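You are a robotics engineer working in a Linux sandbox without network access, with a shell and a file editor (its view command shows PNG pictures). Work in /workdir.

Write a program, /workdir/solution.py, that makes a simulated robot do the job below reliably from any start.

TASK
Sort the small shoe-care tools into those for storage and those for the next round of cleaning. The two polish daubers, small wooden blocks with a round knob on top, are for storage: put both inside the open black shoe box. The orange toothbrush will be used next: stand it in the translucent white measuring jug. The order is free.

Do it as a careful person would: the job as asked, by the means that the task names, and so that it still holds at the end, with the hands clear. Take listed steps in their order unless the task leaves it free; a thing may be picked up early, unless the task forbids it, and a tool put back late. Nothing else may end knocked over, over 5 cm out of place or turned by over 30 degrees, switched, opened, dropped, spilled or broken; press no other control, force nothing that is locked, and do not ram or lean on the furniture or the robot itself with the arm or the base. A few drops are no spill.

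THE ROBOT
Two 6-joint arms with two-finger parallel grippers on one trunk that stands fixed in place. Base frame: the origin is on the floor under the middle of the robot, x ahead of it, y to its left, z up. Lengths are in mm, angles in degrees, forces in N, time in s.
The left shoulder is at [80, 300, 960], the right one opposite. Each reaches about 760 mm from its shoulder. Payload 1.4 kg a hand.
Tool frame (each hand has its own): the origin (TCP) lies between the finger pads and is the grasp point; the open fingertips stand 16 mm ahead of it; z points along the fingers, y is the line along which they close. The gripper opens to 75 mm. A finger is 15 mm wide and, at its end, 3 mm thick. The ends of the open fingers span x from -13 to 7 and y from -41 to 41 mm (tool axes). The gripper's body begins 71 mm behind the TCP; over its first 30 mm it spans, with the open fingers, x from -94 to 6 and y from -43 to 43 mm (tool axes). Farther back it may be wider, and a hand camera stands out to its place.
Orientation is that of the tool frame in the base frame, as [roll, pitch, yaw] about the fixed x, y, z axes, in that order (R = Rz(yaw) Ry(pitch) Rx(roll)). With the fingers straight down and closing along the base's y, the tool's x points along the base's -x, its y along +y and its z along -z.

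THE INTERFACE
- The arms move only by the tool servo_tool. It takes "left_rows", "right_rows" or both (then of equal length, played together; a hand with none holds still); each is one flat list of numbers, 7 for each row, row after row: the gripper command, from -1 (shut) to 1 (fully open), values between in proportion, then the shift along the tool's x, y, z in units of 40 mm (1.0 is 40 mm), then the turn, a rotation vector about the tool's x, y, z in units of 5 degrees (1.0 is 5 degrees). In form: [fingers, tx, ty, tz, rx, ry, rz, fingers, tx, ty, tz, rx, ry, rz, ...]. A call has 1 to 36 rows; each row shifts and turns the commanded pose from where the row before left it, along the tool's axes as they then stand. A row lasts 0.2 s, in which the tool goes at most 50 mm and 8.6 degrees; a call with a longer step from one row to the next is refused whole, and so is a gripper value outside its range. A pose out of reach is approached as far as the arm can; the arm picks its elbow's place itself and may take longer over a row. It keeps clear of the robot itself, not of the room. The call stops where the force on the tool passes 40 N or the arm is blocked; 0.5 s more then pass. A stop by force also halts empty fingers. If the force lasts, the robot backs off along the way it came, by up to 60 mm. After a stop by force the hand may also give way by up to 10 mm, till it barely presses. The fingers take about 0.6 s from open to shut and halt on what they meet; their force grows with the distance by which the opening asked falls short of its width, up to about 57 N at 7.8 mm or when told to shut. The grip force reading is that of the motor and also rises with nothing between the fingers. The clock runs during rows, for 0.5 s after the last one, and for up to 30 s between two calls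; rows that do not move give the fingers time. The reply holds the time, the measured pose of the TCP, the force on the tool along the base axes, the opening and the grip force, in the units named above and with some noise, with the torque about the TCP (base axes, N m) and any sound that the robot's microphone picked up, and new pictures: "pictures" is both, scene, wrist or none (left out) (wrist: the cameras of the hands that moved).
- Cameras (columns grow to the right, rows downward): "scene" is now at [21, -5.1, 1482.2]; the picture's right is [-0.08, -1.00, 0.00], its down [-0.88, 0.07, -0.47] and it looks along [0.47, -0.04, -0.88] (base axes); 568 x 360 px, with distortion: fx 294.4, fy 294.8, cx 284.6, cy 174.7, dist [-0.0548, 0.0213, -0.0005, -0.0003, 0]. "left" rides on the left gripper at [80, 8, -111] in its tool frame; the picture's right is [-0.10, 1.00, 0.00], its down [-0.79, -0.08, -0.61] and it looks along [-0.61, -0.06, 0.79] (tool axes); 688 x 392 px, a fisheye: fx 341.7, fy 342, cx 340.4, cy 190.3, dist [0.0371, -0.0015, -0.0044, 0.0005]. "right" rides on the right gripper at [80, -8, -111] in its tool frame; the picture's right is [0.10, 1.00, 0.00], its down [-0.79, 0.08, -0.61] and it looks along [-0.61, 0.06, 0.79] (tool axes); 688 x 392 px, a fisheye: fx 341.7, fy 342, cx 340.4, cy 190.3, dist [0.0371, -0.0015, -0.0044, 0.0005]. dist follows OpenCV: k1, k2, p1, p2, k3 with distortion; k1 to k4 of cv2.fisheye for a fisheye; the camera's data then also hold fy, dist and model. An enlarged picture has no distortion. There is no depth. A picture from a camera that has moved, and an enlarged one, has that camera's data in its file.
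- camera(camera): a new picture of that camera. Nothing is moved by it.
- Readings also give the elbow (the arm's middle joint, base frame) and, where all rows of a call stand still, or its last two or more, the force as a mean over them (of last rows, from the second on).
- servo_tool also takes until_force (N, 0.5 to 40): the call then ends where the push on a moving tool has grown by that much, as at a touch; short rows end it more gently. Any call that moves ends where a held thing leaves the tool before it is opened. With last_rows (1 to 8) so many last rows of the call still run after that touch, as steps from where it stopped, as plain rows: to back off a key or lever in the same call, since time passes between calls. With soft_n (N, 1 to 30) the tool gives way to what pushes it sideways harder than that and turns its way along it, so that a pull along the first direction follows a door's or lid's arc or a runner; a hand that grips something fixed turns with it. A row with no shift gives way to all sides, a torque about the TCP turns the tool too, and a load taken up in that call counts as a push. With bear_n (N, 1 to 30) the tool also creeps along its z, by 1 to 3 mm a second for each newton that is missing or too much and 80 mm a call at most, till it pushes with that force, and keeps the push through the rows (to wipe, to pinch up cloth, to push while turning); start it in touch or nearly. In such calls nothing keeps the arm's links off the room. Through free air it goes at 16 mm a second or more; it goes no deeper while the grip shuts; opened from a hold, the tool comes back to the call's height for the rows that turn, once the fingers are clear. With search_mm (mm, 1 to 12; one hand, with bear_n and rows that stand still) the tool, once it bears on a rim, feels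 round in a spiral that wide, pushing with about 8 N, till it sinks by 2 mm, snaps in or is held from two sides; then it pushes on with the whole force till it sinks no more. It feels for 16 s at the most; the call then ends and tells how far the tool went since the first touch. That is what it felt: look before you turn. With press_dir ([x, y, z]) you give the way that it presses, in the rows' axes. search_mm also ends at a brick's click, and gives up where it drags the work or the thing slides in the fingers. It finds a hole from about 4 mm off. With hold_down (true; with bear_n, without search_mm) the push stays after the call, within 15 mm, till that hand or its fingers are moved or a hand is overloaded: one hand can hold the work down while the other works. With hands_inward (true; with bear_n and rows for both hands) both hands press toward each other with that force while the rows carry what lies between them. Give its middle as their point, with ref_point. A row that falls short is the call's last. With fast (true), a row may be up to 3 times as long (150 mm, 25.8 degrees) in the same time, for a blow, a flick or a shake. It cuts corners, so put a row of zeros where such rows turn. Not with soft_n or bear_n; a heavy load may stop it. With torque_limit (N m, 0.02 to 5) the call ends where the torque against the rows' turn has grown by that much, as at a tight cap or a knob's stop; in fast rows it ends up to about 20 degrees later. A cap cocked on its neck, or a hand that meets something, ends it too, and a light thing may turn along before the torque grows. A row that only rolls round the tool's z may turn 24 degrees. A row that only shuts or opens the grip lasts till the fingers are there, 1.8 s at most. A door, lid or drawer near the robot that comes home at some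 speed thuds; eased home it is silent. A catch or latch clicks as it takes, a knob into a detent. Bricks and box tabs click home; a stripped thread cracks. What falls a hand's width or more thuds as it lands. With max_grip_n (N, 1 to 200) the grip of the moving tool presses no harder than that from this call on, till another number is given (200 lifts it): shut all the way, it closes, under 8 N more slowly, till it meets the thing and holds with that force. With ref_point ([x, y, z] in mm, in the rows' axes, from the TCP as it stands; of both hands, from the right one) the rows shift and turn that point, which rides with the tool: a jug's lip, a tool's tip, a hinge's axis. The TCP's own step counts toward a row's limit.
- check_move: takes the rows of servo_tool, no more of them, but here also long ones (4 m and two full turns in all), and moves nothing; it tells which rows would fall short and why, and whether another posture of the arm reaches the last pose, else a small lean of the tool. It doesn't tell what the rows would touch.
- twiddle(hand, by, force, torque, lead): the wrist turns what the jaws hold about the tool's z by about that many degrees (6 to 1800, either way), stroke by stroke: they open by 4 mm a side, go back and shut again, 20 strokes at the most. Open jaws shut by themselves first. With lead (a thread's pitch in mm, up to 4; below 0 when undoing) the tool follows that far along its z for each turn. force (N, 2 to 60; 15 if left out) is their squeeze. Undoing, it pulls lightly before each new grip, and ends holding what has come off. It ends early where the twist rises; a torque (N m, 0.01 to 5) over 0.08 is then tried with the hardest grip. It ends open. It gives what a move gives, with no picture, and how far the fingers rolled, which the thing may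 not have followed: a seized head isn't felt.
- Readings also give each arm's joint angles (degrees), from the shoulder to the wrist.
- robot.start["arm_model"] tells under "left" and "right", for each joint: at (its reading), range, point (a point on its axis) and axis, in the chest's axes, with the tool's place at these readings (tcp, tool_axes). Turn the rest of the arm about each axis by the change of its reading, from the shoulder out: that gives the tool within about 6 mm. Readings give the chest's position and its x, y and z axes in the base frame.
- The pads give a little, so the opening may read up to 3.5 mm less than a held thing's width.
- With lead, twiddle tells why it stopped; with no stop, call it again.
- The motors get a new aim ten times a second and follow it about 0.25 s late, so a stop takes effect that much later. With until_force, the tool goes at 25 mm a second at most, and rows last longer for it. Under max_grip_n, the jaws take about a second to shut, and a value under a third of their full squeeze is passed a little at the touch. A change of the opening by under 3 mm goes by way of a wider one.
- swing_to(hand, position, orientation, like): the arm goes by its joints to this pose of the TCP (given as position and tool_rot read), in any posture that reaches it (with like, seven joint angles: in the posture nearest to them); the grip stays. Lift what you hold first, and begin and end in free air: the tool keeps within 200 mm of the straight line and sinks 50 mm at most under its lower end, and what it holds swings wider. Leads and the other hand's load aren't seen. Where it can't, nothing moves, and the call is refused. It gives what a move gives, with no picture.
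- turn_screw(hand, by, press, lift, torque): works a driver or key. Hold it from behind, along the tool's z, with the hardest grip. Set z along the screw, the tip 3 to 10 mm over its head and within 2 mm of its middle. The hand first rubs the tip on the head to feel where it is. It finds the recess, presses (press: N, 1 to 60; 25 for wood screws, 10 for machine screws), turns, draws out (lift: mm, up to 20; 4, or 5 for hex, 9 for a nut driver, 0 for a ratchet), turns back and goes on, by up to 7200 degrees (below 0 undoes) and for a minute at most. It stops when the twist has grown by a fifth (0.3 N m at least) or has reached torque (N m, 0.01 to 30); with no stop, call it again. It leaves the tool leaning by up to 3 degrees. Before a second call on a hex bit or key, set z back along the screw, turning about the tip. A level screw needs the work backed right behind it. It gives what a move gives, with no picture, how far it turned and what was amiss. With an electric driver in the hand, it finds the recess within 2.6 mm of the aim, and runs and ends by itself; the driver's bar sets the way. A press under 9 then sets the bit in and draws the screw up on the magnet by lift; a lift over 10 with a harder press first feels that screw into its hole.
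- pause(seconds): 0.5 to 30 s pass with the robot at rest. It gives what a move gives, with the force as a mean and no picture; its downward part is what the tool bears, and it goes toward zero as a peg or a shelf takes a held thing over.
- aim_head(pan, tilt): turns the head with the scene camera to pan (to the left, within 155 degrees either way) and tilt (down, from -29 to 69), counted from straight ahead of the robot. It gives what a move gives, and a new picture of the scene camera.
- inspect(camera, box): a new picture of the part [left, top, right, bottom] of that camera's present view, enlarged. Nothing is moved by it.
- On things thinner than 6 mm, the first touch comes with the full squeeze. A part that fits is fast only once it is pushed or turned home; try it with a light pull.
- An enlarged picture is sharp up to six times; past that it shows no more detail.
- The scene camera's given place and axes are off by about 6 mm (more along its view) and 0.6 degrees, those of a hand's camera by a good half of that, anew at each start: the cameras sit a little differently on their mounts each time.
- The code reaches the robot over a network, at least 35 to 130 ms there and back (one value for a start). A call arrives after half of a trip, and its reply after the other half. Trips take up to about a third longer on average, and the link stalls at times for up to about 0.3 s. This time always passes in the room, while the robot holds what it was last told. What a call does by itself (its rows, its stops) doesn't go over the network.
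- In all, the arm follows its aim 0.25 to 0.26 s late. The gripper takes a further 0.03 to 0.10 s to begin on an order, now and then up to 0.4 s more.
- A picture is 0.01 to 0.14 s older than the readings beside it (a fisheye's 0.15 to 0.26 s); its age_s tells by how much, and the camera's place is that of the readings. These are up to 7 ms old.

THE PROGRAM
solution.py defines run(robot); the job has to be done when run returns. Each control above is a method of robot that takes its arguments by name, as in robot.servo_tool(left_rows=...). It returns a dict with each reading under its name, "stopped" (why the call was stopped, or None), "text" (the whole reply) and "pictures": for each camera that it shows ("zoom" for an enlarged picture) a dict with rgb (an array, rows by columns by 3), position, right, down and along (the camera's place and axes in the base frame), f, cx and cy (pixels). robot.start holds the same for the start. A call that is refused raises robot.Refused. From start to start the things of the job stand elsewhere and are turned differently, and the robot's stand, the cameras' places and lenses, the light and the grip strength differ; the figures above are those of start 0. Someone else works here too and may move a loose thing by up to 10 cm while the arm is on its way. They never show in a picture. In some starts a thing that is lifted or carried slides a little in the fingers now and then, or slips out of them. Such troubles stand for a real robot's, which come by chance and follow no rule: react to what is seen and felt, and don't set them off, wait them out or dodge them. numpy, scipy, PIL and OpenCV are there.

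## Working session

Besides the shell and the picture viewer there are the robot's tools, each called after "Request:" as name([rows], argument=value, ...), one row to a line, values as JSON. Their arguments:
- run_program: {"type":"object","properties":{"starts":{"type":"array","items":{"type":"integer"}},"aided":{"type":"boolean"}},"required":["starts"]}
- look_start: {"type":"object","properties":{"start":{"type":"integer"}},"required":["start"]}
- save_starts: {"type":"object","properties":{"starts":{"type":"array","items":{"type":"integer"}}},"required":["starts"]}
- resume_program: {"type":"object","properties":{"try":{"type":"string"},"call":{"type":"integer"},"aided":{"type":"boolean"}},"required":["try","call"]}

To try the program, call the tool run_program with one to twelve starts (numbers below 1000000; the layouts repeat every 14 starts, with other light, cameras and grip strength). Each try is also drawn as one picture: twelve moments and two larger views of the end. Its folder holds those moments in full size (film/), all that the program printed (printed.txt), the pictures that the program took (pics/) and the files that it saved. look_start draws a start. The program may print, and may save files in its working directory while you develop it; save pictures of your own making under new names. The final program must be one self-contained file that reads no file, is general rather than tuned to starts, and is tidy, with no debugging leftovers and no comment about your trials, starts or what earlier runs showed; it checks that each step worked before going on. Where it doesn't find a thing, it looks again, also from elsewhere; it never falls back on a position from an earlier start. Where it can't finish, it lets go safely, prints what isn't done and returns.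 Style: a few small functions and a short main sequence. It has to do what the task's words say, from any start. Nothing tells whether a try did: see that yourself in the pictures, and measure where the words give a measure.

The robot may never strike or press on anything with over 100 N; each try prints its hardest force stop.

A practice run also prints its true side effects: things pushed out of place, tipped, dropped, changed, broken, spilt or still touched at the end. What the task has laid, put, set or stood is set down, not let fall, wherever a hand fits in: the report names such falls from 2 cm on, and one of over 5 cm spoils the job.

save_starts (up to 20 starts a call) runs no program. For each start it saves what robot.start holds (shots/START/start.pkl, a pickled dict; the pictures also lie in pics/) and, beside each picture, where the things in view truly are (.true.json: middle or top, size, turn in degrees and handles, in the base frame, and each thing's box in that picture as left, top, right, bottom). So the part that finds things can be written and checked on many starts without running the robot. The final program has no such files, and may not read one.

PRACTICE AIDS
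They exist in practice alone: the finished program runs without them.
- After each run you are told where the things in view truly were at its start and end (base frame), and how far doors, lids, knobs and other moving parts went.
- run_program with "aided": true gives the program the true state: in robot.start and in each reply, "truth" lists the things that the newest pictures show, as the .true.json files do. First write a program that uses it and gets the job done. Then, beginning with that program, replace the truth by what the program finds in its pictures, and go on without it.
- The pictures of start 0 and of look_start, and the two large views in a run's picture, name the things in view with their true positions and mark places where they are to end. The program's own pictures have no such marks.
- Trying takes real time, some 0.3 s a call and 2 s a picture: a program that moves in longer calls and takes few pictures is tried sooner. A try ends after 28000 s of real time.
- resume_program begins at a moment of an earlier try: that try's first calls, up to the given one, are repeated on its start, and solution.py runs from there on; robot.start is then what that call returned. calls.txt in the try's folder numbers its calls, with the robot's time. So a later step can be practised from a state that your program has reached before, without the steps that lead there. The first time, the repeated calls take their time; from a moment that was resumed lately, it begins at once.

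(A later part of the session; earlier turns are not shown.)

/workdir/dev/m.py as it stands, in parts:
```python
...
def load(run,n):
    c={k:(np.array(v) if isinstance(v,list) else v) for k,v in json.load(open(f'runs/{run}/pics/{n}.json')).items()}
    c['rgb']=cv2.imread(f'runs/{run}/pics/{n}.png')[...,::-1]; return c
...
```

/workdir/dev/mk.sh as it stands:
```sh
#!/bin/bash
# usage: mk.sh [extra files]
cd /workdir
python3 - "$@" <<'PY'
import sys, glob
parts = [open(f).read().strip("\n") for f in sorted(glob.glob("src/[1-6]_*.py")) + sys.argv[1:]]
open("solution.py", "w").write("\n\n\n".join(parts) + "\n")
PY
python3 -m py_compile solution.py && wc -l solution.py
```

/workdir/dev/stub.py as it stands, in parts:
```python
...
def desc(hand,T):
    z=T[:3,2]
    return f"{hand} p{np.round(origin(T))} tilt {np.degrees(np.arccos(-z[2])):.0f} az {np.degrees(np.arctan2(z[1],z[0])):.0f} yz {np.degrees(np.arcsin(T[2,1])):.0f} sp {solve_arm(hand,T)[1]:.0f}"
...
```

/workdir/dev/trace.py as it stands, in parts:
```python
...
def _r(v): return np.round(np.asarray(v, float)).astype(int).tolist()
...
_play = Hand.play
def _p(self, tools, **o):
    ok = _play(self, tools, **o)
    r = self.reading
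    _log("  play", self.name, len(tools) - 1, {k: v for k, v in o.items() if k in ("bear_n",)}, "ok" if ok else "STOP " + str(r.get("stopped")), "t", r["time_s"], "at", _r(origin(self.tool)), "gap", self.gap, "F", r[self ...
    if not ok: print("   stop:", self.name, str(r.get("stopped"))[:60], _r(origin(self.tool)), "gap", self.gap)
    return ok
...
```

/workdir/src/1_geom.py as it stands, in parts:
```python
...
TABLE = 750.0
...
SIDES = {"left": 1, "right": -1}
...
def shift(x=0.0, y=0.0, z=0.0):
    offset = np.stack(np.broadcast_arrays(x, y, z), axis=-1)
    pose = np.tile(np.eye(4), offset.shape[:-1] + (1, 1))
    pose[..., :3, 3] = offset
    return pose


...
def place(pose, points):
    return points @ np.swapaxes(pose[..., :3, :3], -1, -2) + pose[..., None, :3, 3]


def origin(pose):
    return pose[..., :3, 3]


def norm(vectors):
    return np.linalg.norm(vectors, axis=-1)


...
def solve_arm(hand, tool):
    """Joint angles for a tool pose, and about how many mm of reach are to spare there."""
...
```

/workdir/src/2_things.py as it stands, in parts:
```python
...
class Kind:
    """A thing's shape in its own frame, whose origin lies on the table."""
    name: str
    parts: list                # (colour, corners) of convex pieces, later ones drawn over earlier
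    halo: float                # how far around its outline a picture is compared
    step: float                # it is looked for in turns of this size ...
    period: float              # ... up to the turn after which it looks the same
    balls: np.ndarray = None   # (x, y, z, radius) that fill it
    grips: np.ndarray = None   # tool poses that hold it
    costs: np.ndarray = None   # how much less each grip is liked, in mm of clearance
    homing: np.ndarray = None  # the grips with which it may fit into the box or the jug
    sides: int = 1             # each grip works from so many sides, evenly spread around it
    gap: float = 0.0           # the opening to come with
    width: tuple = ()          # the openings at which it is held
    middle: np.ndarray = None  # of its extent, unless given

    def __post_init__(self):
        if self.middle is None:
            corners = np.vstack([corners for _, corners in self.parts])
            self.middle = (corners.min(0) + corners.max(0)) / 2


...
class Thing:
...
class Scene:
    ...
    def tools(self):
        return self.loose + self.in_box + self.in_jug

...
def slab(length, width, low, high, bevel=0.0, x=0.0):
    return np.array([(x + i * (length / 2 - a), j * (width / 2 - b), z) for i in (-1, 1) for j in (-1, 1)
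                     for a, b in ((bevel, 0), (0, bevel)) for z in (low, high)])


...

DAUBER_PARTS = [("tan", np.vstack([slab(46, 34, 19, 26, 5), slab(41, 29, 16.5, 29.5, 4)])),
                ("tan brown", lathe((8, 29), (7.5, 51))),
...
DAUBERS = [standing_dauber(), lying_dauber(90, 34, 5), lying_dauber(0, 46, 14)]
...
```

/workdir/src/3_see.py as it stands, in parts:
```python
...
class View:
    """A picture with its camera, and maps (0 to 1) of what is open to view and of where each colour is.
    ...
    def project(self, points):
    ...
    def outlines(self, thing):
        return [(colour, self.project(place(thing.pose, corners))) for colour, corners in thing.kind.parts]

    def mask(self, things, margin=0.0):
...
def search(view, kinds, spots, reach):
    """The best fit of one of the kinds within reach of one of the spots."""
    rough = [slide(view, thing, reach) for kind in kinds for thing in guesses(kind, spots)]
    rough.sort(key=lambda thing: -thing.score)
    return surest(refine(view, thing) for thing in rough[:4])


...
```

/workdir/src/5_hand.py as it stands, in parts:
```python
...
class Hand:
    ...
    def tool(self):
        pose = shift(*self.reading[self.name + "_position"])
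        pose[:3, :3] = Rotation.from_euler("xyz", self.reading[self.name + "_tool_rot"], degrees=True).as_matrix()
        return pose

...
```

```bash
cd /workdir && cat dev/vis.py dev/grid.py dev/stub.py && sed -n 50,60p runs/010_start105/calls.txt | cut -c1-400; cat runs/010_start105/pics/053_right.json; ls runs/010_start105 runs/010_start105/film
```

```text
import sys,json,time,os,pickle,glob
os.environ['OMP_NUM_THREADS']='1';os.environ['OPENBLAS_NUM_THREADS']='1'
sys.path.insert(0,'dev')
from grid import grid
exec(''.join(open(f'src/{n}').read() for n in ('1_geom.py','2_things.py','3_see.py','4_plan.py'))+open('dev/stub.py').read())
cv2.setNumThreads(1)
def logs(pat='runs/00[568]_*'):
    for d in sorted(glob.glob(pat)):
        if os.path.exists(d+'/log.pkl'): yield d.split('/')[1],pickle.load(open(d+'/log.pkl','rb'))
def draw(view,things,k=1,im=None,col=(0,255,0)):
    if im is None: im=cv2.resize(np.ascontiguousarray(view.camera['rgb'][...,::-1]),None,fx=k,fy=k,interpolation=cv2.INTER_CUBIC)
    for t in things:
        for c,p in view.outlines(t):
            cv2.polylines(im,[cv2.convexHull(((p+.5)*k*16-8).astype(np.int32))],True,col,1,cv2.LINE_AA,4)
        if t.score: cv2.putText(im,f'{t.score:.2f}',tuple(map(int,view.project(middle(t))*k+(15,0))),0,.5,(0,255,255),1,cv2.LINE_AA)
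    return im
def yaw(t): return np.degrees(np.arctan2(t.pose[1,0],t.pose[0,0]))
def err(t,true):
    p=t.kind.period
    return f'{t.kind.name[:3]}{DAUBERS.index(t.kind) if t.kind in DAUBERS else ""} {t.score:.2f} ({middle(t)[0]-middle(true)[0]:.0f},{middle(t)[1]-middle(true)[1]:.0f},{(yaw(t)-yaw(true)+p/2)%p-p/2:.0f})'
import sys,cv2,numpy as np
def grid(files,out,cols=2,w=None):
    ims=[cv2.imread(f) if isinstance(f,str) else f for f in files]
    if w: ims=[cv2.resize(i,(w,int(i.shape[0]*w/i.shape[1])),interpolation=cv2.INTER_AREA if w<i.shape[1] else cv2.INTER_CUBIC) for i in ims]
    H=max(i.shape[0] for i in ims);W=max(i.shape[1] for i in ims)
    n=-(-len(ims)//cols)
    m=np.zeros((n*H,cols*W,3),np.uint8)
    for k,i in enumerate(ims):
        m[k//cols*H:k//cols*H+i.shape[0],k%cols*W:k%cols*W+i.shape[1]]=i
    cv2.imwrite(out,m)
if __name__=='__main__':
    grid(sys.argv[3:],sys.argv[1],int(sys.argv[2]))
np.set_printoptions(precision=1,suppress=True,linewidth=190)
def from_truth(truth):
    sc=Scene([]); cl=[]; things=[]; edge=450
    for t in truth:
        n=t['name'];x,y=t['centre'][:2]
        if 'yaw' not in t:
            if 'scrubber handle' in n: cl+=[(x,y,785,30),(x+40,y-20,780,40),(x+90,y-45,775,35)]; edge=x-761+448
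            continue
        P=shift(x,y,TABLE)@turn(Z,t['yaw'])
        if 'dauber' in n:
            things.append(Thing(DAUBERS[0],P))
            if t.get('tilt',0)>30: print('TOPPLED',t)
        if n=='toothbrush': things.append(Thing(TOOTHBRUSH,P@shift(-95)))
        if n=='shoe box': sc.box=Thing(BOX,P)
        if n=='measuring jug': sc.jug=Thing(JUG,P@shift(-14))
        if n=='wooden shoe brush': cl+=[(*origin(P@shift(d,0,15)),27) for d in (-50,0,50)]
        if n=='toothbrush' and t['centre'][2]>790: things.pop(); 
    for t in things:
        (sc.in_box if past_box_wall(sc.box,origin(t.pose))<0 else sc.loose).append(t)
    G=np.stack(np.indices(MAP_SHAPE),-1)*MAP_CELL+MAP_CORNER
    sc.clutter=np.maximum(np.min([norm(G-c[:2])-c[3] for c in np.array(cl+[(0,0,0,0)])],0),0); sc.edge=edge
    return sc
def desc(hand,T):
    z=T[:3,2]
    return f"{hand} p{np.round(origin(T))} tilt {np.degrees(np.arccos(-z[2])):.0f} az {np.degrees(np.arctan2(z[1],z[0])):.0f} yz {np.degrees(np.arcsin(T[2,1])):.0f} sp {solve_arm(hand,T)[1]:.0f}"
def dmove(m):
    return f'{m.thing.kind.name} Q {m.quality:.0f} {"home" if m.home else "DETOUR"} '+desc(m.hand,m.thing.pose@m.grip)+' -> '+desc('',m.goal@m.grip,) if 0 else f'{m.thing.kind.name} Q {m.quality:.0f} {"home" if m.home else "DETOUR"} '+desc(m.hand,m.thing.pose@m.grip)+' -> '+desc(m.hand,m.goal@m.grip)[len(m.hand):]
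50 89.0 s servo_tool
51 92.6 s servo_tool
52 93.6 s aim_head
53 93.7 s inspect
54 96.5 s inspect
55 98.3 s inspect
56 105.5 s servo_tool
57 106.5 s servo_tool
58 108.4 s servo_tool
59 109.4 s servo_tool
60 109.4 s camera
{"position": [530.7, -121.7, 937.4], "right": [0.9312, 0.3628, 0.036], "down": [0.3446, -0.908, 0.2383], "along": [0.1193, -0.2095, -0.9705], "f": 341.7, "cx": 340.4, "cy": 190.3, "fy": 342.0, "dist": [0.0371, -0.0015, -0.0044, 0.0005], "model": "fisheye", "age_s": 0.219}runs/010_start105:
calls.txt
film
film.png
pics
printed.txt
solution.py
trace.txt

runs/010_start105/film:
00_0s.png
01_10s.png
02_24s.png
03_35s.png
04_50s.png
05_59s.png
06_72s.png
07_83s.png
08_94s.png
09_111s.png
10_126s.png
11_135s.png
```

```bash
cd /workdir && python3 -c "
import cv2,numpy as np
d='runs/010_start105/pics/'
ims=[cv2.resize(cv2.imread(d+n+'.png'),(688,392)) for n in ['047_right','053_right','072_right','075_right','041_zoom','042_zoom']]
cv2.imwrite('dev/v.png',np.vstack([np.hstack(ims[i:i+2]) for i in (0,2,4)]))"
```

```text
(no output)
```

View /workdir/dev/v.png

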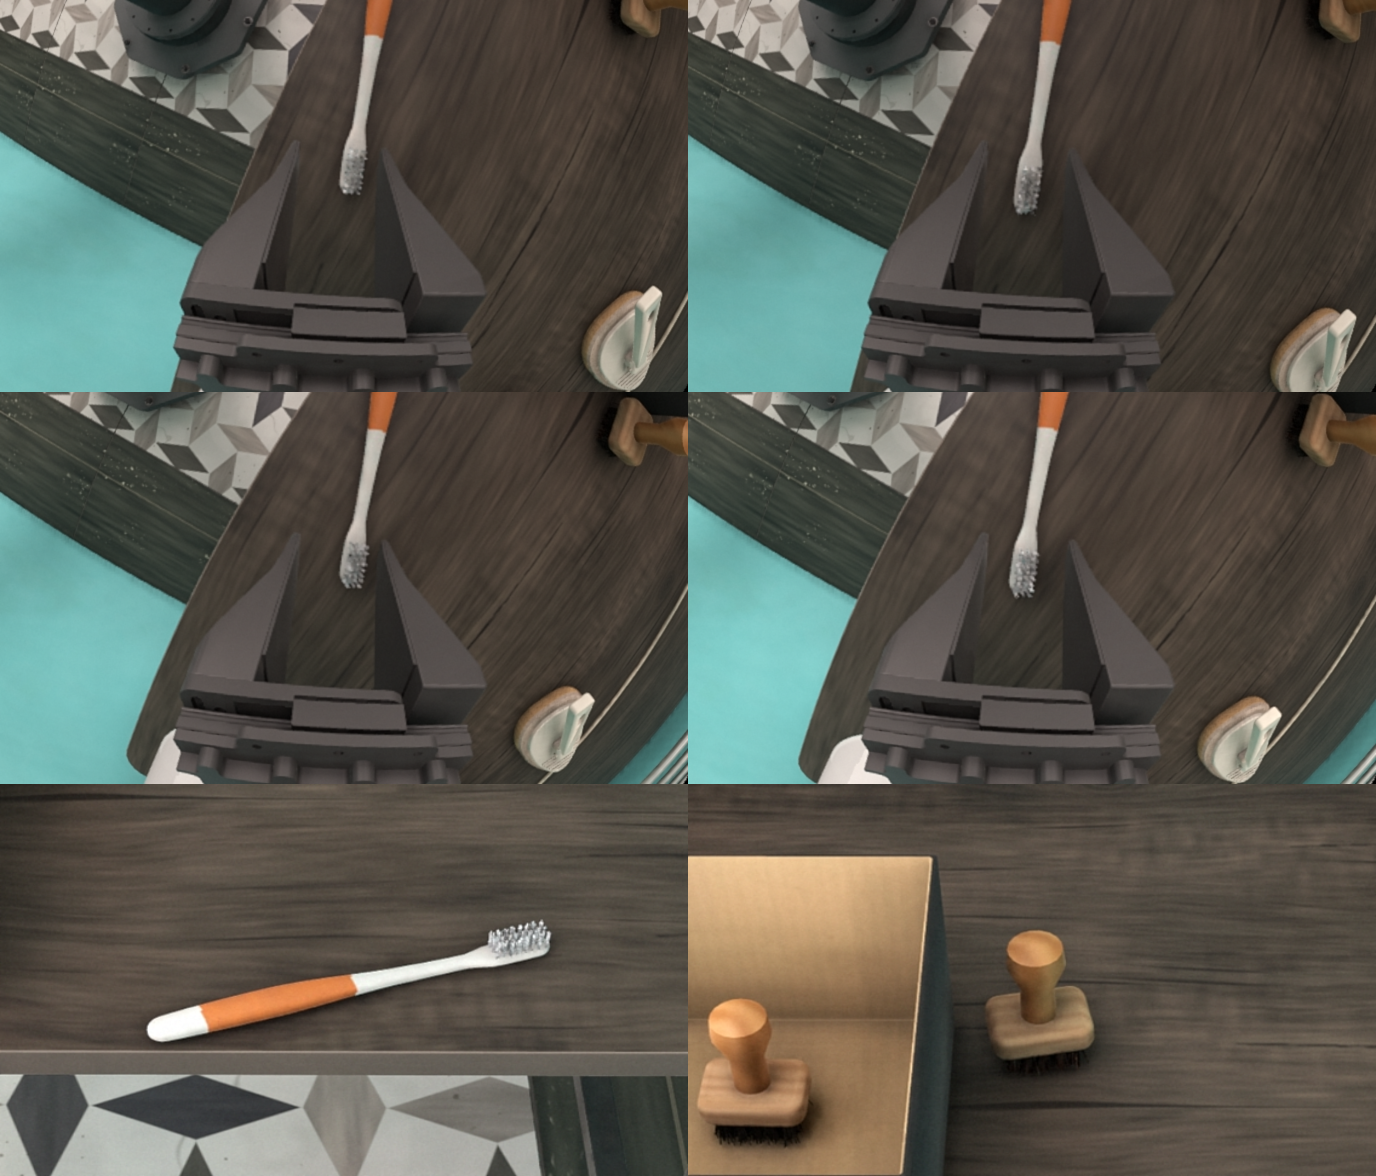

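```bash
cd /workdir && cat > dev/j.py <<'EOF'
exec(open('dev/vis.py').read())
def cam_tool(pic,hand):
    s=SIDES[hand]
    A=np.array([[-.10*s,.995,0],[-.79,-.08*s,-.61],[-.61,-.06*s,.79]]); u,_,vt=np.linalg.svd(A); A=u@vt
    B=np.array([pic[k] for k in('right','down','along')])
    R=B.T@A; T=np.eye(4); T[:3,:3]=R; T[:3,3]=np.array(pic['position'])-R@[80,8*s,-111]; return T
if __name__=='__main__':
  for f in sys.argv[1:]:
    pic=json.load(open(f)); hand='left' if 'left' in f else 'right'
    T=cam_tool(pic,hand); print(f.split('/')[-1],desc(hand,T),solve_arm(hand,T)[0])
EOF
python3 dev/j.py runs/010_start105/pics/0{47,53,72,75}_right.json; python3 -c "
import pickle
s=pickle.load(open('shots/0/start.pkl','rb'))
for j in s['arm_model']['right']['joints'] if 'joints' in s['arm_model']['right'] else s['arm_model']['right'].items(): print(j)
"; grep -n -B8 -A3 "take False" runs/010_start106/trace.txt | cut -c1-160
```

```text
047_right.json right p[ 538. -157.  817.] tilt 24 az 107 yz -0 sp 15 [ 4.4 69.1 41.3 74.9 23.5 77.2]
053_right.json right p[ 546. -147.  803.] tilt 24 az 107 yz -0 sp 9 [ 5.5 73.7 35.3 75.9 23.5 78.5]
072_right.json right p[ 543. -147.  820.] tilt 18 az 88 yz 8 sp 30 [ 7.3 61.3 53.2 62.4 17.8 73.1]
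075_right.json right p[ 554. -138.  808.] tilt 18 az 88 yz 8 sp 20 [ 8.1 66.3 46.1 64.3 17.7 73.8]
('at', [0.28, 26.82, 0.0, 93.28, 59.89, 90.33, -0.24])
('range', [[-148.0, 173.0], [-88.0, 118.0], [0.0, 0.0], [2.0, 175.0], [-88.0, 88.0], [2.0, 178.0], [-118.0, 118.0]])
('point', [[60.0, -300.0, -40.9], [80.0, -299.9, 0.0], [80.0, -299.9, 0.0], [199.1, -299.3, 235.6], [441.2, -298.1, 164.7], [480.7, -297.9, 90.7], [441.2, -298.3, 55.4]])
('axis', [[0.0, 0.0, 1.0], [-0.0049, 1.0, 0.0], [0.0, 0.0, 0.0], [-0.0049, 1.0, 0.0], [-0.0049, 1.0, 0.0], [-1.0, -0.0049, -0.0003], [0.0003, -0.0057, -1.0]])
('slides', [False, False, False, False, False, False, False])
('tcp', [397.2, -299.5, -75.7])
('tool_axes', [[-1.0, -0.0091, -0.0002], [-0.0091, 0.9999, -0.0057], [0.0003, -0.0057, -1.0]])
14-  play left 2 {} ok t 30.4 at [638, 27, 850] gap 58.0 F [1.3, -0.2, -1.1]
15-  play left 2 {} ok t 31.4 at [638, 28, 850] gap 58.0 F [9.3, -5.4, -1.7]
16-  sight [5, 2, 2] 0.93
17-  play left 2 {} ok t 33.1 at [641, 28, 859] gap 58.0 F [-6.1, 2.8, -1.6]
18-  play left 6 {} ok t 34.8 at [680, 22, 841] gap 58.0 F [-15.9, 7.7, -0.1]
19-  play left 2 {} ok t 35.9 at [678, 24, 834] gap 58.0 F [1.2, 0.2, -0.7]
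20-  play left 2 {} ok t 36.9 at [681, 22, 837] gap 58.0 F [-3.0, 1.4, 0.7]
21-  play left 2 {} ok t 37.9 at [674, 26, 809] gap 58.0 F [12.0, -7.1, -2.9]
22:  take False gap 58.0
23-  play left 1 {} ok t 38.8 at [675, 26, 813] gap 72.9 F [-3.1, 0.7, -1.4]
24-  play left 2 {} ok t 39.8 at [675, 26, 813] gap 72.9 F [-3.1, 1.1, -0.9]
25-  play left 10 {} ok t 42.4 at [676, 28, 957] gap 72.9 F [5.8, -1.3, -0.1]
```

```bash
cd /workdir && python3 - <<'EOF'
s=open('dev/trace.py').read()
s=s.replace('''"gap", self.gap, "F", r[self.name + "_ft_force"])''','''"gap", self.gap, "F", r[self.name + "_ft_force"], "want", _r(origin(tools[-1])), "rot", _r(Rotation.from_matrix(tools[-1][:3, :3] @ self.tool[:3, :3].T).as_rotvec(degrees=True)), "sp", _r(solve_arm(self.name, tools[-1])[1]), "J", _r(np.delete(r[self.name + "_joint angles"], 2)), "|", r["text"].split("time_s")[0][:300].replace("\\n", " "))''')
open('dev/trace.py','w').write(s)
EOF
dev/mk.sh dev/trace.py
```

```text
1088 solution.py
```

Request:
run_program(starts=[105,106])

```text
start 105: the program ran to its end; ended at 142 s after 82 calls; force stops 2, the hardest at 40 N; side effects: none; picture: runs/011_start105/film.png
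truly, at the start (base frame, mm): black polish dauber middle [624.0, -47.0, 790.0], turned -54.0 degrees; shoe box middle [610.0, 240.0, 808.0], turned -90.0 degrees; brown polish dauber middle [683.0, 44.0, 790.0], turned 102.0 degrees; toothbrush middle [526.0, -87.0, 758.0], turned -73.0 degrees; measuring jug middle [581.0, -378.0, 822.0], turned -21.0 degrees; box lid middle [610.0, 620.0, 768.0], turned -90.0 degrees; wooden shoe brush middle [815.0, -335.0, 767.0], turned -32.0 degrees; front box flap middle [780.0, 485.0, 954.0], turned to 0.1 degrees (shut -245.0, open 0.0); scrubber handle middle [811.0, -171.0, 803.0], turned to 14.9 degrees (shut 0.0, open 80.0)
truly, at the end (base frame, mm): black polish dauber middle [611.0, 139.0, 794.0], turned -104.0 degrees; shoe box middle [610.0, 240.0, 808.0], turned -90.0 degrees; brown polish dauber middle [683.0, 44.0, 790.0], turned 102.0 degrees; toothbrush middle [583.0, -385.0, 841.0], turned -18.0 degrees; measuring jug middle [581.0, -378.0, 822.0], turned -21.0 degrees
truly, parts that move: front box flap turns from -245 (shut) to 0 (open) degrees: 0.1 at the start, 0.1 to 0.1 on the way, 0.1 at the end; scrubber handle turns from 0 (shut) to 80 (open) degrees: 14.9 at the start, 14.9 to 14.9 on the way, 14.9 at the end; right box flap turns from -255 (shut) to 0 (open) degrees: 0.1 at the start, 0.1 to 0.1 on the way, 0.1 at the end
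S too[519, -90]/-73:0.92 dau[618, -50]/125:0.90 dau[676, 41]/98:0.89 B J 0
 M l dau -> box Q24 tilt 48
  sight [10, 4, -14] 0.95
  sight [4, -1, 0] 0.94
  lower True dz -5 gap 23.5
S too[519, -90]/-73:0.92 dauL[709, 43]/4:0.88 B 0.72 J 0
 M r too -> jug Q24 tilt 24
  sight [10, 8, 0] 0.93
  sight [5, 2, 0] 0.93
   stop: right stopped in row 4 (right hand): the force on the tool passed  [567, -145, 776] gap 36.1
  take False gap 36.1
   stop: right stopped in row 1 (right hand): the force on the tool passed  [565, -144, 771] gap 35.6
S too[519, -90]/-73:0.92 dauL[709, 43]/4:0.88 B 0.60 J 0
 M r too -> jug Q18 tilt 24
  sight [9, 8, -3] 0.93
  sight [3, 2, 0] 0.92
  lower True dz 6 gap 7.9
S dauL[709, 43]/4:0.90 B 0.71 J 1
Not done: 1 of 2 daubers seen in the box, the toothbrush seen in the jug, 1 of the tools still on the table.

start 106: the program ran to its end; ended at 251 s after 130 calls; force stops 0; side effects: none; picture: runs/011_start106/film.png
truly, at the start (base frame, mm): black polish dauber middle [644.0, -36.0, 790.0], turned 156.0 degrees; shoe box middle [512.0, 261.0, 808.0], turned -91.0 degrees; brown polish dauber middle [664.0, 31.0, 790.0], turned 67.0 degrees; toothbrush middle [512.0, -102.0, 758.0], turned 26.0 degrees; measuring jug middle [518.0, -357.0, 822.0], turned -43.0 degrees; box lid middle [560.0, 620.0, 768.0], turned -90.0 degrees; front box flap middle [730.0, 485.0, 954.0], turned to 0.1 degrees (shut -245.0, open 0.0); wooden shoe brush middle [765.0, -335.0, 767.0], turned -32.0 degrees; scrubber handle middle [761.0, -171.0, 803.0], turned to 14.9 degrees (shut 0.0, open 80.0)
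truly, at the end (base frame, mm): black polish dauber middle [507.0, 301.0, 794.0], turned -107.0 degrees; shoe box middle [512.0, 261.0, 808.0], turned -91.0 degrees; brown polish dauber middle [510.0, 209.0, 794.0], turned -15.0 degrees; toothbrush middle [523.0, -353.0, 840.0], turned -17.0 degrees; measuring jug middle [518.0, -357.0, 822.0], turned -43.0 degrees; front box flap middle [730.0, 485.0, 954.0], turned to 0.1 degrees (shut -245.0, open 0.0)
truly, parts that move: front box flap turns from -245 (shut) to 0 (open) degrees: 0.1 at the start, 0.1 to 0.1 on the way, 0.1 at the end; scrubber handle turns from 0 (shut) to 80 (open) degrees: 14.9 at the start, 14.9 to 14.9 on the way, 14.9 at the end; right box flap turns from -255 (shut) to 0 (open) degrees: 0.1 at the start, 0.1 to 0.1 on the way, 0.1 at the end
S too[511, -107]/26:0.90 dau[661, 25]/66:0.93 dau[641, -41]/158:0.91 B J 0
 M l dau -> box Q15 tilt 45
  sight [15, -5, 14] 0.86
  sight [1, 4, 2] 0.93
  lower True dz -5 gap 22.3
S too[511, -107]/26:0.90 dau[641, -41]/158:0.90 B 0.78 J 0
 M l dau -> box Q24 tilt 51
  sight [13, -7, 19] 0.93
  sight [0, 1, -1] 0.94
  lower True dz 7 gap 23.0
S too[511, -107]/26:0.90 B 0.81 0.79 J 0
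 M r too -> [487, 31] Q25 tilt 8
  sight [10, -30, -13] 0.89
  sight [4, -77, 25] 0.35
  take False gap 36.1
S too[533, -202]/17:0.92 B 0.82 0.79 J 0
 M r too -> [609, -300] Q25 tilt 12
  sight [-2, -4, -7] 0.89
  lower True dz 1 gap 12.2
S too[562, -219]/119:0.94 B 0.81 0.77 J 0
 M r too -> jug Q25 tilt 24
  sight [9, -3, 3] 0.89
  lower True dz -18 gap 7.6
S B 0.81 0.79 J 1
Done: both daubers are in the box and the toothbrush stands in the jug.
```

```bash
cd /workdir && grep -n -A16 "M r too" runs/011_start105/trace.txt | head -22 | cut -c1-330
```

```text
33: M r too -> jug Q24 tilt 24
34-  play right 15 {} ok t 68.3 at [541, -163, 931] gap 36.1 F [-14.3, -0.7, -2.1] want [539, -159, 926] rot [0, 1, 0] sp 19 J [3, 53, 46, 76, 65, 76] | 
35-  play right 7 {} ok t 70.2 at [539, -156, 822] gap 36.1 F [-13.4, -1.6, 0.9] want [539, -159, 817] rot [-1, 0, 0] sp 15 J [4, 69, 41, 75, 66, 77] | 
36-  play right 2 {} ok t 71.2 at [538, -158, 816] gap 36.1 F [-11.3, -0.4, -0.2] want [539, -158, 819] rot [0, 0, 0] sp 14 J [4, 70, 41, 76, 67, 77] | 
37-  sight [10, 8, 0] 0.93
38-  play right 3 {} ok t 73.0 at [547, -149, 808] gap 36.1 F [-12.9, 0.0, 0.5] want [547, -148, 811] rot [0, 0, 0] sp 7 J [5, 75, 32, 79, 67, 78] | 
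39-  sight [5, 2, 0] 0.93
40-  play right 2 {} ok t 74.7 at [567, -144, 812] gap 36.1 F [-13.3, 0.1, -1.0] want [552, -145, 811] rot [0, 5, 0] sp 2 J [6, 77, 27, 77, 66, 78] | 
41-  play right 4 {} STOP stopped in row 4 (right hand): the force on the tool passed its limit at 40 N (the readings are from after the stop); the commanded pose is now the measured one t 75.9 at [567, -145, 776] gap 36.1 F [-29.9, -2.7, -0.8] want [556, -145, 811] rot [-1, 3, 0] sp -2 J [5, 82, 25, 74, 66, 78] | 
42-  take False gap 36.1
43-  play right 1 {} STOP stopped in row 1 (right hand): the force on the tool passed its limit at 40 N (the readings are from after the stop); the commanded pose is now the measured one t 76.5 at [565, -144, 771] gap 35.6 F [-0.1, -0.5, -1.0] want [0, 0, 0] rot [96, 129, 24] sp -720 J [5, 82, 26, 74, 66, 78] | 
44-  play right 2 {} ok t 77.7 at [566, -144, 771] gap 55.7 F [10.0, 0.3, -2.2] want [0, 0, 0] rot [96, 129, 24] sp -720 J [5, 81, 27, 73, 66, 78] | 
45-  play right 10 {} ok t 80.2 at [569, -144, 918] gap 55.7 F [12.7, 0.2, 0.4] want [566, -144, 916] rot [1, 1, 0] sp 20 J [5, 56, 44, 69, 64, 78] | 
46-  play right 15 {} ok t 83.8 at [368, -379, 1124] gap 55.7 F [3.4, 0.6, 3.5] want [370, -380, 1120] rot [-1, 0, 0] sp 80 J [-15, -14, 92, 58, 88, 0] | 
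47-survey sho[607, 237]/89:0.62 mea[574, -380]/-18:0.96 too[519, -90]/-73:0.92 dauL[709, 43]/4:0.88 inbox dau[612, 137]/45:0.60 injug 0 edge 498.0 4.8s
48: M r too -> jug Q18 tilt 24
49-  play right 15 {} ok t 95.6 at [541, -166, 930] gap 35.6 F [-14.1, -0.6, -2.9] want [539, -159, 926] rot [1, 2, 0] sp 19 J [3, 53, 46, 76, 66, 76] | 
50-  play right 2 {} ok t 96.7 at [539, -160, 926] gap 35.6 F [-13.6, -0.4, -1.8] want [539, -160, 927] rot [0, 0, 0] sp 19 J [4, 55, 44, 78, 65, 76] | 
51-  play right 7 {} ok t 98.7 at [539, -157, 819] gap 35.6 F [2.8, -0.5, -0.6] want [539, -159, 817] rot [-1, 0, 0] sp 15 J [4, 69, 42, 75, 66, 76] | 
52-  sight [9, 8, -3] 0.93
53-  play right 3 {} ok t 100.4 at [545, -148, 803] gap 35.6 F [-1.4, -1.0, -0.1] want [547, -147, 807] rot [0, 0, 0] sp 7 J [5, 74, 34, 77, 66, 78] | 
54-  play right 2 {} ok t 101.4 at [549, -146, 808] gap 35.6 F [2.3, 0.0, -0.2] want [547, -147, 806] rot [0, 0, 0] sp 8 J [6, 75, 32, 78, 66, 78] | 
```

```bash
cd /workdir && python3 - <<'EOF'
s=open('dev/trace.py').read()
s=s.replace('''    ok = _play(self, tools, **o)
    r = self.reading
''','''    before = getattr(self, "_aim", self.tool)
    ok = _play(self, tools, **o)
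    r = self.reading
    cmd = before @ np.linalg.inv(tools[0]) @ tools[-1]
    self._aim = cmd if ok and "bear_n" not in o else self.tool
    _J = solve_arm(self.name, cmd)
''')
s=s.replace('''"|", r["text"]''','''"cmd", _r(origin(cmd)), "csp", _r(_J[1]), "lag", np.round(_J[0] - solve_arm(self.name, self.tool)[0], 1).tolist(), "|", r["text"]''')
open('dev/trace.py','w').write(s)
s=open('src/2_things.py').read()
s=s.replace('''DAUBER_PARTS = [("tan", np.vstack([slab(46, 34, 19, 26, 5), slab(41, 29, 16.5, 29.5, 4)])),''','''DAUBER_PARTS = [("black", slab(40, 28, 0, 16.5, 4)),
                ("tan", np.vstack([slab(46, 34, 19, 26, 5), slab(41, 29, 16.5, 29.5, 4)])),''')
s=s.replace("(colour, corners) of convex pieces, later ones drawn over earlier","(colours, corners) of convex pieces")
open('src/2_things.py','w').write(s)
s=open('src/3_see.py').read()
s=s.replace('''        return [(colour, self.project(place(thing.pose, corners))) for colour, corners in thing.kind.parts]
''','''        """The colours and the corner pixels of the thing's parts, the farthest first."""
        parts = [(colours, place(thing.pose, corners)) for colours, corners in thing.kind.parts]
        parts.sort(key=lambda part: -norm(part[1].mean(0) - self.eye))
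        return [(colours, self.project(corners)) for colours, corners in parts]
''')
open('src/3_see.py','w').write(s)
EOF
cat >> dev/vis.py <<'EOF'
def load(f):
    p=json.load(open(f.replace('.png','.json'))); p['rgb']=cv2.imread(f.replace('.json','.png'))[...,::-1].copy(); return p
def aim_point(p,z=790):
    e=np.array(p['position']);h,w=p['rgb'].shape[:2]
    d=np.array(p['along'])+np.array(p['right'])*(w/2-p['cx'])/p['f']+np.array(p['down'])*(h/2-p['cy'])/p['f']
    return e+d*(z-e[2])/d[2]
EOF
cat > dev/t10.py <<'EOF'
exec(open('dev/vis.py').read())
from multiprocessing import Pool
def one(f):
    p=load(f)
    if p['f']<1500: return
    c=aim_point(p); v=View(p,c,150,[Thing(DAUBERS[0],shift(c[0],c[1],TABLE))])
    r=[search(v,[k],[c],45) for k in DAUBERS]
    if max(t.score for t in r)>.6: return f,[round(float(t.score),2) for t in r]
with Pool(8) as P: R=[r for r in P.map(one,sorted(glob.glob(sys.argv[1]))) if r]
R.sort(key=lambda r:r[1][0]-max(r[1][1:]))
print(len(R))
for r in R[:14]: print(r)
EOF
nproc; time python3 dev/t10.py 'runs/01[01]_*/pics/*_zoom.png'
```

```text
2
59
('runs/010_start112/pics/041_zoom.png', [0.26, 0.56, 0.6])
('runs/010_start105/pics/066_zoom.png', [0.83, 0.67, 0.62])
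('runs/010_start105/pics/091_zoom.png', [0.83, 0.67, 0.62])
('runs/010_start105/pics/042_zoom.png', [0.81, 0.65, 0.6])
('runs/011_start105/pics/043_zoom.png', [0.81, 0.65, 0.6])
('runs/010_start105/pics/011_zoom.png', [0.85, 0.68, 0.61])
('runs/011_start105/pics/097_zoom.png', [0.81, 0.64, 0.6])
('runs/010_start102/pics/010_zoom.png', [0.82, 0.64, 0.58])
('runs/011_start105/pics/010_zoom.png', [0.85, 0.67, 0.61])
('runs/011_start105/pics/062_zoom.png', [0.83, 0.65, 0.62])
('runs/010_start107/pics/009_zoom.png', [0.88, 0.69, 0.59])
('runs/010_start104/pics/074_zoom.png', [0.84, 0.64, 0.55])
('runs/010_start110/pics/009_zoom.png', [0.8, 0.6, 0.46])
('runs/010_start104/pics/009_zoom.png', [0.86, 0.65, 0.56])
real	1m21.520s
user	2m38.903s
sys	0m0.470s
```

```bash
cd /workdir && cat dev/t1.py dev/t4.py dev/t8.py dev/tp.py; dev/mk.sh dev/trace.py
```

```text
exec(open('dev/vis.py').read())
SP=origin(combos(shift([500,680],0,TABLE),shift(y=np.arange(-360,361,180))))
ims=[]
for n,L in logs():
    e=L[0]; sc=from_truth(e.get('all',e['truth'])); v=View(e['zoom'],np.array([600,-30,750.]),200); t0=time.time(); out=[];F=[]
    for kinds,trues in (([BOX],[sc.box]),([JUG],[sc.jug]),([TOOTHBRUSH],sc.loose),(DAUBERS[:2],sc.loose),(DAUBERS[:2],sc.loose),(DAUBERS[:2],sc.loose)):
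        t=search(v,kinds,SP,130); v.pass_over([t]); F.append(t)
        out.append(err(t,min(trues,key=lambda x:norm(middle(x)-middle(t)))))
    print(n[4:],f'{time.time()-t0:.1f}',*out,flush=True); ims.append(draw(v,F))
grid(ims[-12:],'dev/v.png',3)
exec(open('dev/vis.py').read())
R={}
for n,L in logs('runs/008*'):
  for i,e in enumerate(L):
    if e['label']!='hover': continue
    kind=TOOTHBRUSH if e['kind']=='toothbrush' else DAUBERS[0]; sc=from_truth([t for t in e['all'] if t.get('tilt',0)<30])
    th=Thing(kind,e['pose']); t0=time.time(); v=View(e['wrist'],origin(e['pose']@e['grip']),90,sc.standing)
    d,s=sight(v,th,e['grip']); ray=origin(th.pose@e['grip'])-v.eye; ray/=norm(ray)
    R.setdefault(e['kind'],[]).append(f'{n[9:]}: {s:.2f} {d.round().astype(int)} r{d@ray:.0f}')
for k in R: print(k,*R[k],sep=' | ')
print(time.time()-t0)
exec(open('dev/vis.py').read())
SP=origin(combos(shift([480,660],0,TABLE),shift(y=np.arange(-450,451,180))))
ims=[]
for n,L in logs('runs/008*'):
  for i,e in enumerate(L):
    if e['label']!='overview': continue
    tr=from_truth([t for t in e['all'] if t.get('tilt',0)<30]); v=View(e['zoom'],np.array([600,-30,750.]),200); t0=time.time(); out=[]
    sc=Scene([]); sc.box=refine(v,tr.box,25); sc.jug=refine(v,tr.jug,25); v.pass_over(sc.standing)
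    for kinds in ([TOOTHBRUSH],DAUBERS[:2],DAUBERS[:2]):
        t=search(v,kinds,SP,130); out.append(f'{t.kind.name[0]}{t.score:.2f}')
        if t.score>.55: sc.loose.append(t); v.pass_over([t])
    nv=v.narrowed("brown", place(sc.box.pose, slab(*BOX_INSIDE - 12, BOX_HEIGHT, BOX_HEIGHT))); out.append('in'); F=[]
    for _ in range(min(len(tr.in_box)+1,3)):
        t=search(nv,DAUBERS[:2],place(sc.box.pose, np.array([(x, 0, BOX_FLOOR) for x in (-100, 0, 100)])),95); nv.pass_over([t]); out.append(f'{t.score:.2f}'); F.append(t)
    map_table(v,sc)
    print(n[9:],f'{time.time()-t0:.1f}','true',''.join(t.kind.name[0] for t in tr.loose),len(tr.in_box),'|',*out,'jug',len(toothbrush_in(v,sc.jug)),'edge',sc.edge,round(tr.edge),flush=True)
    if i==0:
        im=draw(v,sc.standing); G=np.c_[np.argwhere(sc.clutter==0)*MAP_CELL+MAP_CORNER,np.full((sc.clutter==0).sum(),774)]
        for p in v.project(G).astype(int): cv2.circle(im,tuple(map(int,p)),0,(0,0,255))
        cv2.polylines(im,[v.project(np.array([[sc.edge,-400,750],[sc.edge,500,750.]])).astype(np.int32)],False,(255,255,0)); ims.append(im)
grid(ims,'dev/v.png',3)
import sys,json,time,os
os.environ['OMP_NUM_THREADS']='1';os.environ['OPENBLAS_NUM_THREADS']='1'
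exec(''.join(open(f'src/{n}').read() for n in ('1_geom.py','2_things.py','4_plan.py'))+open('dev/stub.py').read())
def scn(s):
    sc=from_truth(json.load(open(f'shots/{s%14}/pics/000_scene.true.json'))['things'])
    if s>=14:
        rng=np.random.default_rng(s)
        for _ in range(200):
            th=sc.loose[rng.integers(3)]; a=rng.uniform(0,6.3); d=rng.uniform(30,100)
            m=shift(th.kind.balls[:,0].mean())
            P=shift(d*np.cos(a),d*np.sin(a))@th.pose@m@turn(Z,rng.uniform(-30,30))@np.linalg.inv(m)
            b=place(P,th.kind.balls[:,:3])
            if (room_around(sc,th,b)-th.kind.balls[:,3]).min()>15 and origin(P@m)[0]>sc.edge+15 and past_box_wall(sc.box,origin(P@m))>0 and b[:,0].mean()<720: th.pose=P; break
    return sc
def sim(s):
    sc=scn(s)
    for k in range(9):
        if not sc.loose: break
        t0=time.time(); m=plan_move(sc)
        if not m: print(s,'NONE',[(t.kind.name,origin(t.pose)) for t in sc.loose],flush=True); break
        th=m.thing
        a=lift_way(m.hand,th.pose,m.grip,LIFT)[-1]; b=lift_way(m.hand,m.goal,m.grip,m.entry)[-1]
        w=np.array(way_across(sc,th,m.hand,a,b,m.grip)); p=joint_path(m.hand,[a,*w],4)
        print(s,f't{time.time()-t0:.1f}',dmove(m),f'| room {clearance(sc,th,m.hand,p,m.grip).min():.0f} sp {solve_arm(m.hand,p)[1].min():.0f} top {p[:,2,3].max()-max(a[2,3],b[2,3]):.0f} xmin {p[:,0,3].min():.0f}',flush=True)
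        sc.loose.remove(th)
        (sc.in_box if m.home else sc.loose).append(Thing(th.kind,m.goal))
if __name__=='__main__':
    for s in map(int,sys.argv[1:]): sim(s)
1096 solution.py
```

Request:
run_program(starts=[105])

```text
start 105: the program ran to its end; ended at 229 s after 126 calls; force stops 0; side effects: none; picture: runs/012_start105/film.png
truly, at the start (base frame, mm): black polish dauber middle [624.0, -47.0, 790.0], turned -54.0 degrees; shoe box middle [610.0, 240.0, 808.0], turned -90.0 degrees; brown polish dauber middle [683.0, 44.0, 790.0], turned 102.0 degrees; toothbrush middle [526.0, -87.0, 758.0], turned -73.0 degrees; measuring jug middle [581.0, -378.0, 822.0], turned -21.0 degrees; box lid middle [610.0, 620.0, 768.0], turned -90.0 degrees; wooden shoe brush middle [815.0, -335.0, 767.0], turned -32.0 degrees; front box flap middle [780.0, 485.0, 954.0], turned to 0.1 degrees (shut -245.0, open 0.0); scrubber handle middle [811.0, -171.0, 803.0], turned to 14.9 degrees (shut 0.0, open 80.0)
truly, at the end (base frame, mm): black polish dauber middle [635.0, 165.0, 794.0], turned -91.0 degrees; shoe box middle [610.0, 240.0, 808.0], turned -90.0 degrees; brown polish dauber middle [612.0, 234.0, 794.0], turned 159.0 degrees; toothbrush middle [589.0, -369.0, 842.0], turned 41.0 degrees; measuring jug middle [581.0, -378.0, 822.0], turned -21.0 degrees
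truly, parts that move: front box flap turns from -245 (shut) to 0 (open) degrees: 0.1 at the start, 0.1 to 0.1 on the way, 0.1 at the end; scrubber handle turns from 0 (shut) to 80 (open) degrees: 14.9 at the start, 14.9 to 14.9 on the way, 14.9 at the end; right box flap turns from -255 (shut) to 0 (open) degrees: 0.1 at the start, 0.1 to 0.1 on the way, 0.1 at the end
S too[518, -90]/-73:0.94 dau[617, -50]/127:0.90 dau[676, 40]/98:0.89 B J 0
 M l dau -> box Q24 tilt 48
  sight [8, 6, -13] 0.93
  sight [5, -3, -1] 0.94
  lower True dz -6 gap 23.3
S too[518, -90]/-73:0.93 dau[676, 41]/98:0.87 B 0.73 J 0
 M r too -> jug Q25 tilt 24
  sight [9, 6, -4] 0.91
  lower True dz 10 gap 8.4
S dau[676, 41]/96:0.86 B 0.73 J 1
 M r dau -> [607, 20] Q5 tilt 66
  sight [20, 66, 14] 0.41
  take False gap 50.4
S dau[676, 41]/96:0.85 B 0.70 J 1
 M r dau -> [587, -20] Q0 tilt 57
  sight [10, 24, 18] 0.61
  sight [-5, -1, 1] 0.74
  lower True dz 10 gap 23.3
S dau[594, -28]/-50:0.91 B 0.76 J 1
 M l dau -> box Q21 tilt 36
  sight [6, 6, -10] 0.95
  sight [6, -2, -1] 0.94
  lower True dz -17 gap 23.3
S B 0.80 0.78 J 1
Done: both daubers are in the box and the toothbrush stands in the jug.
```

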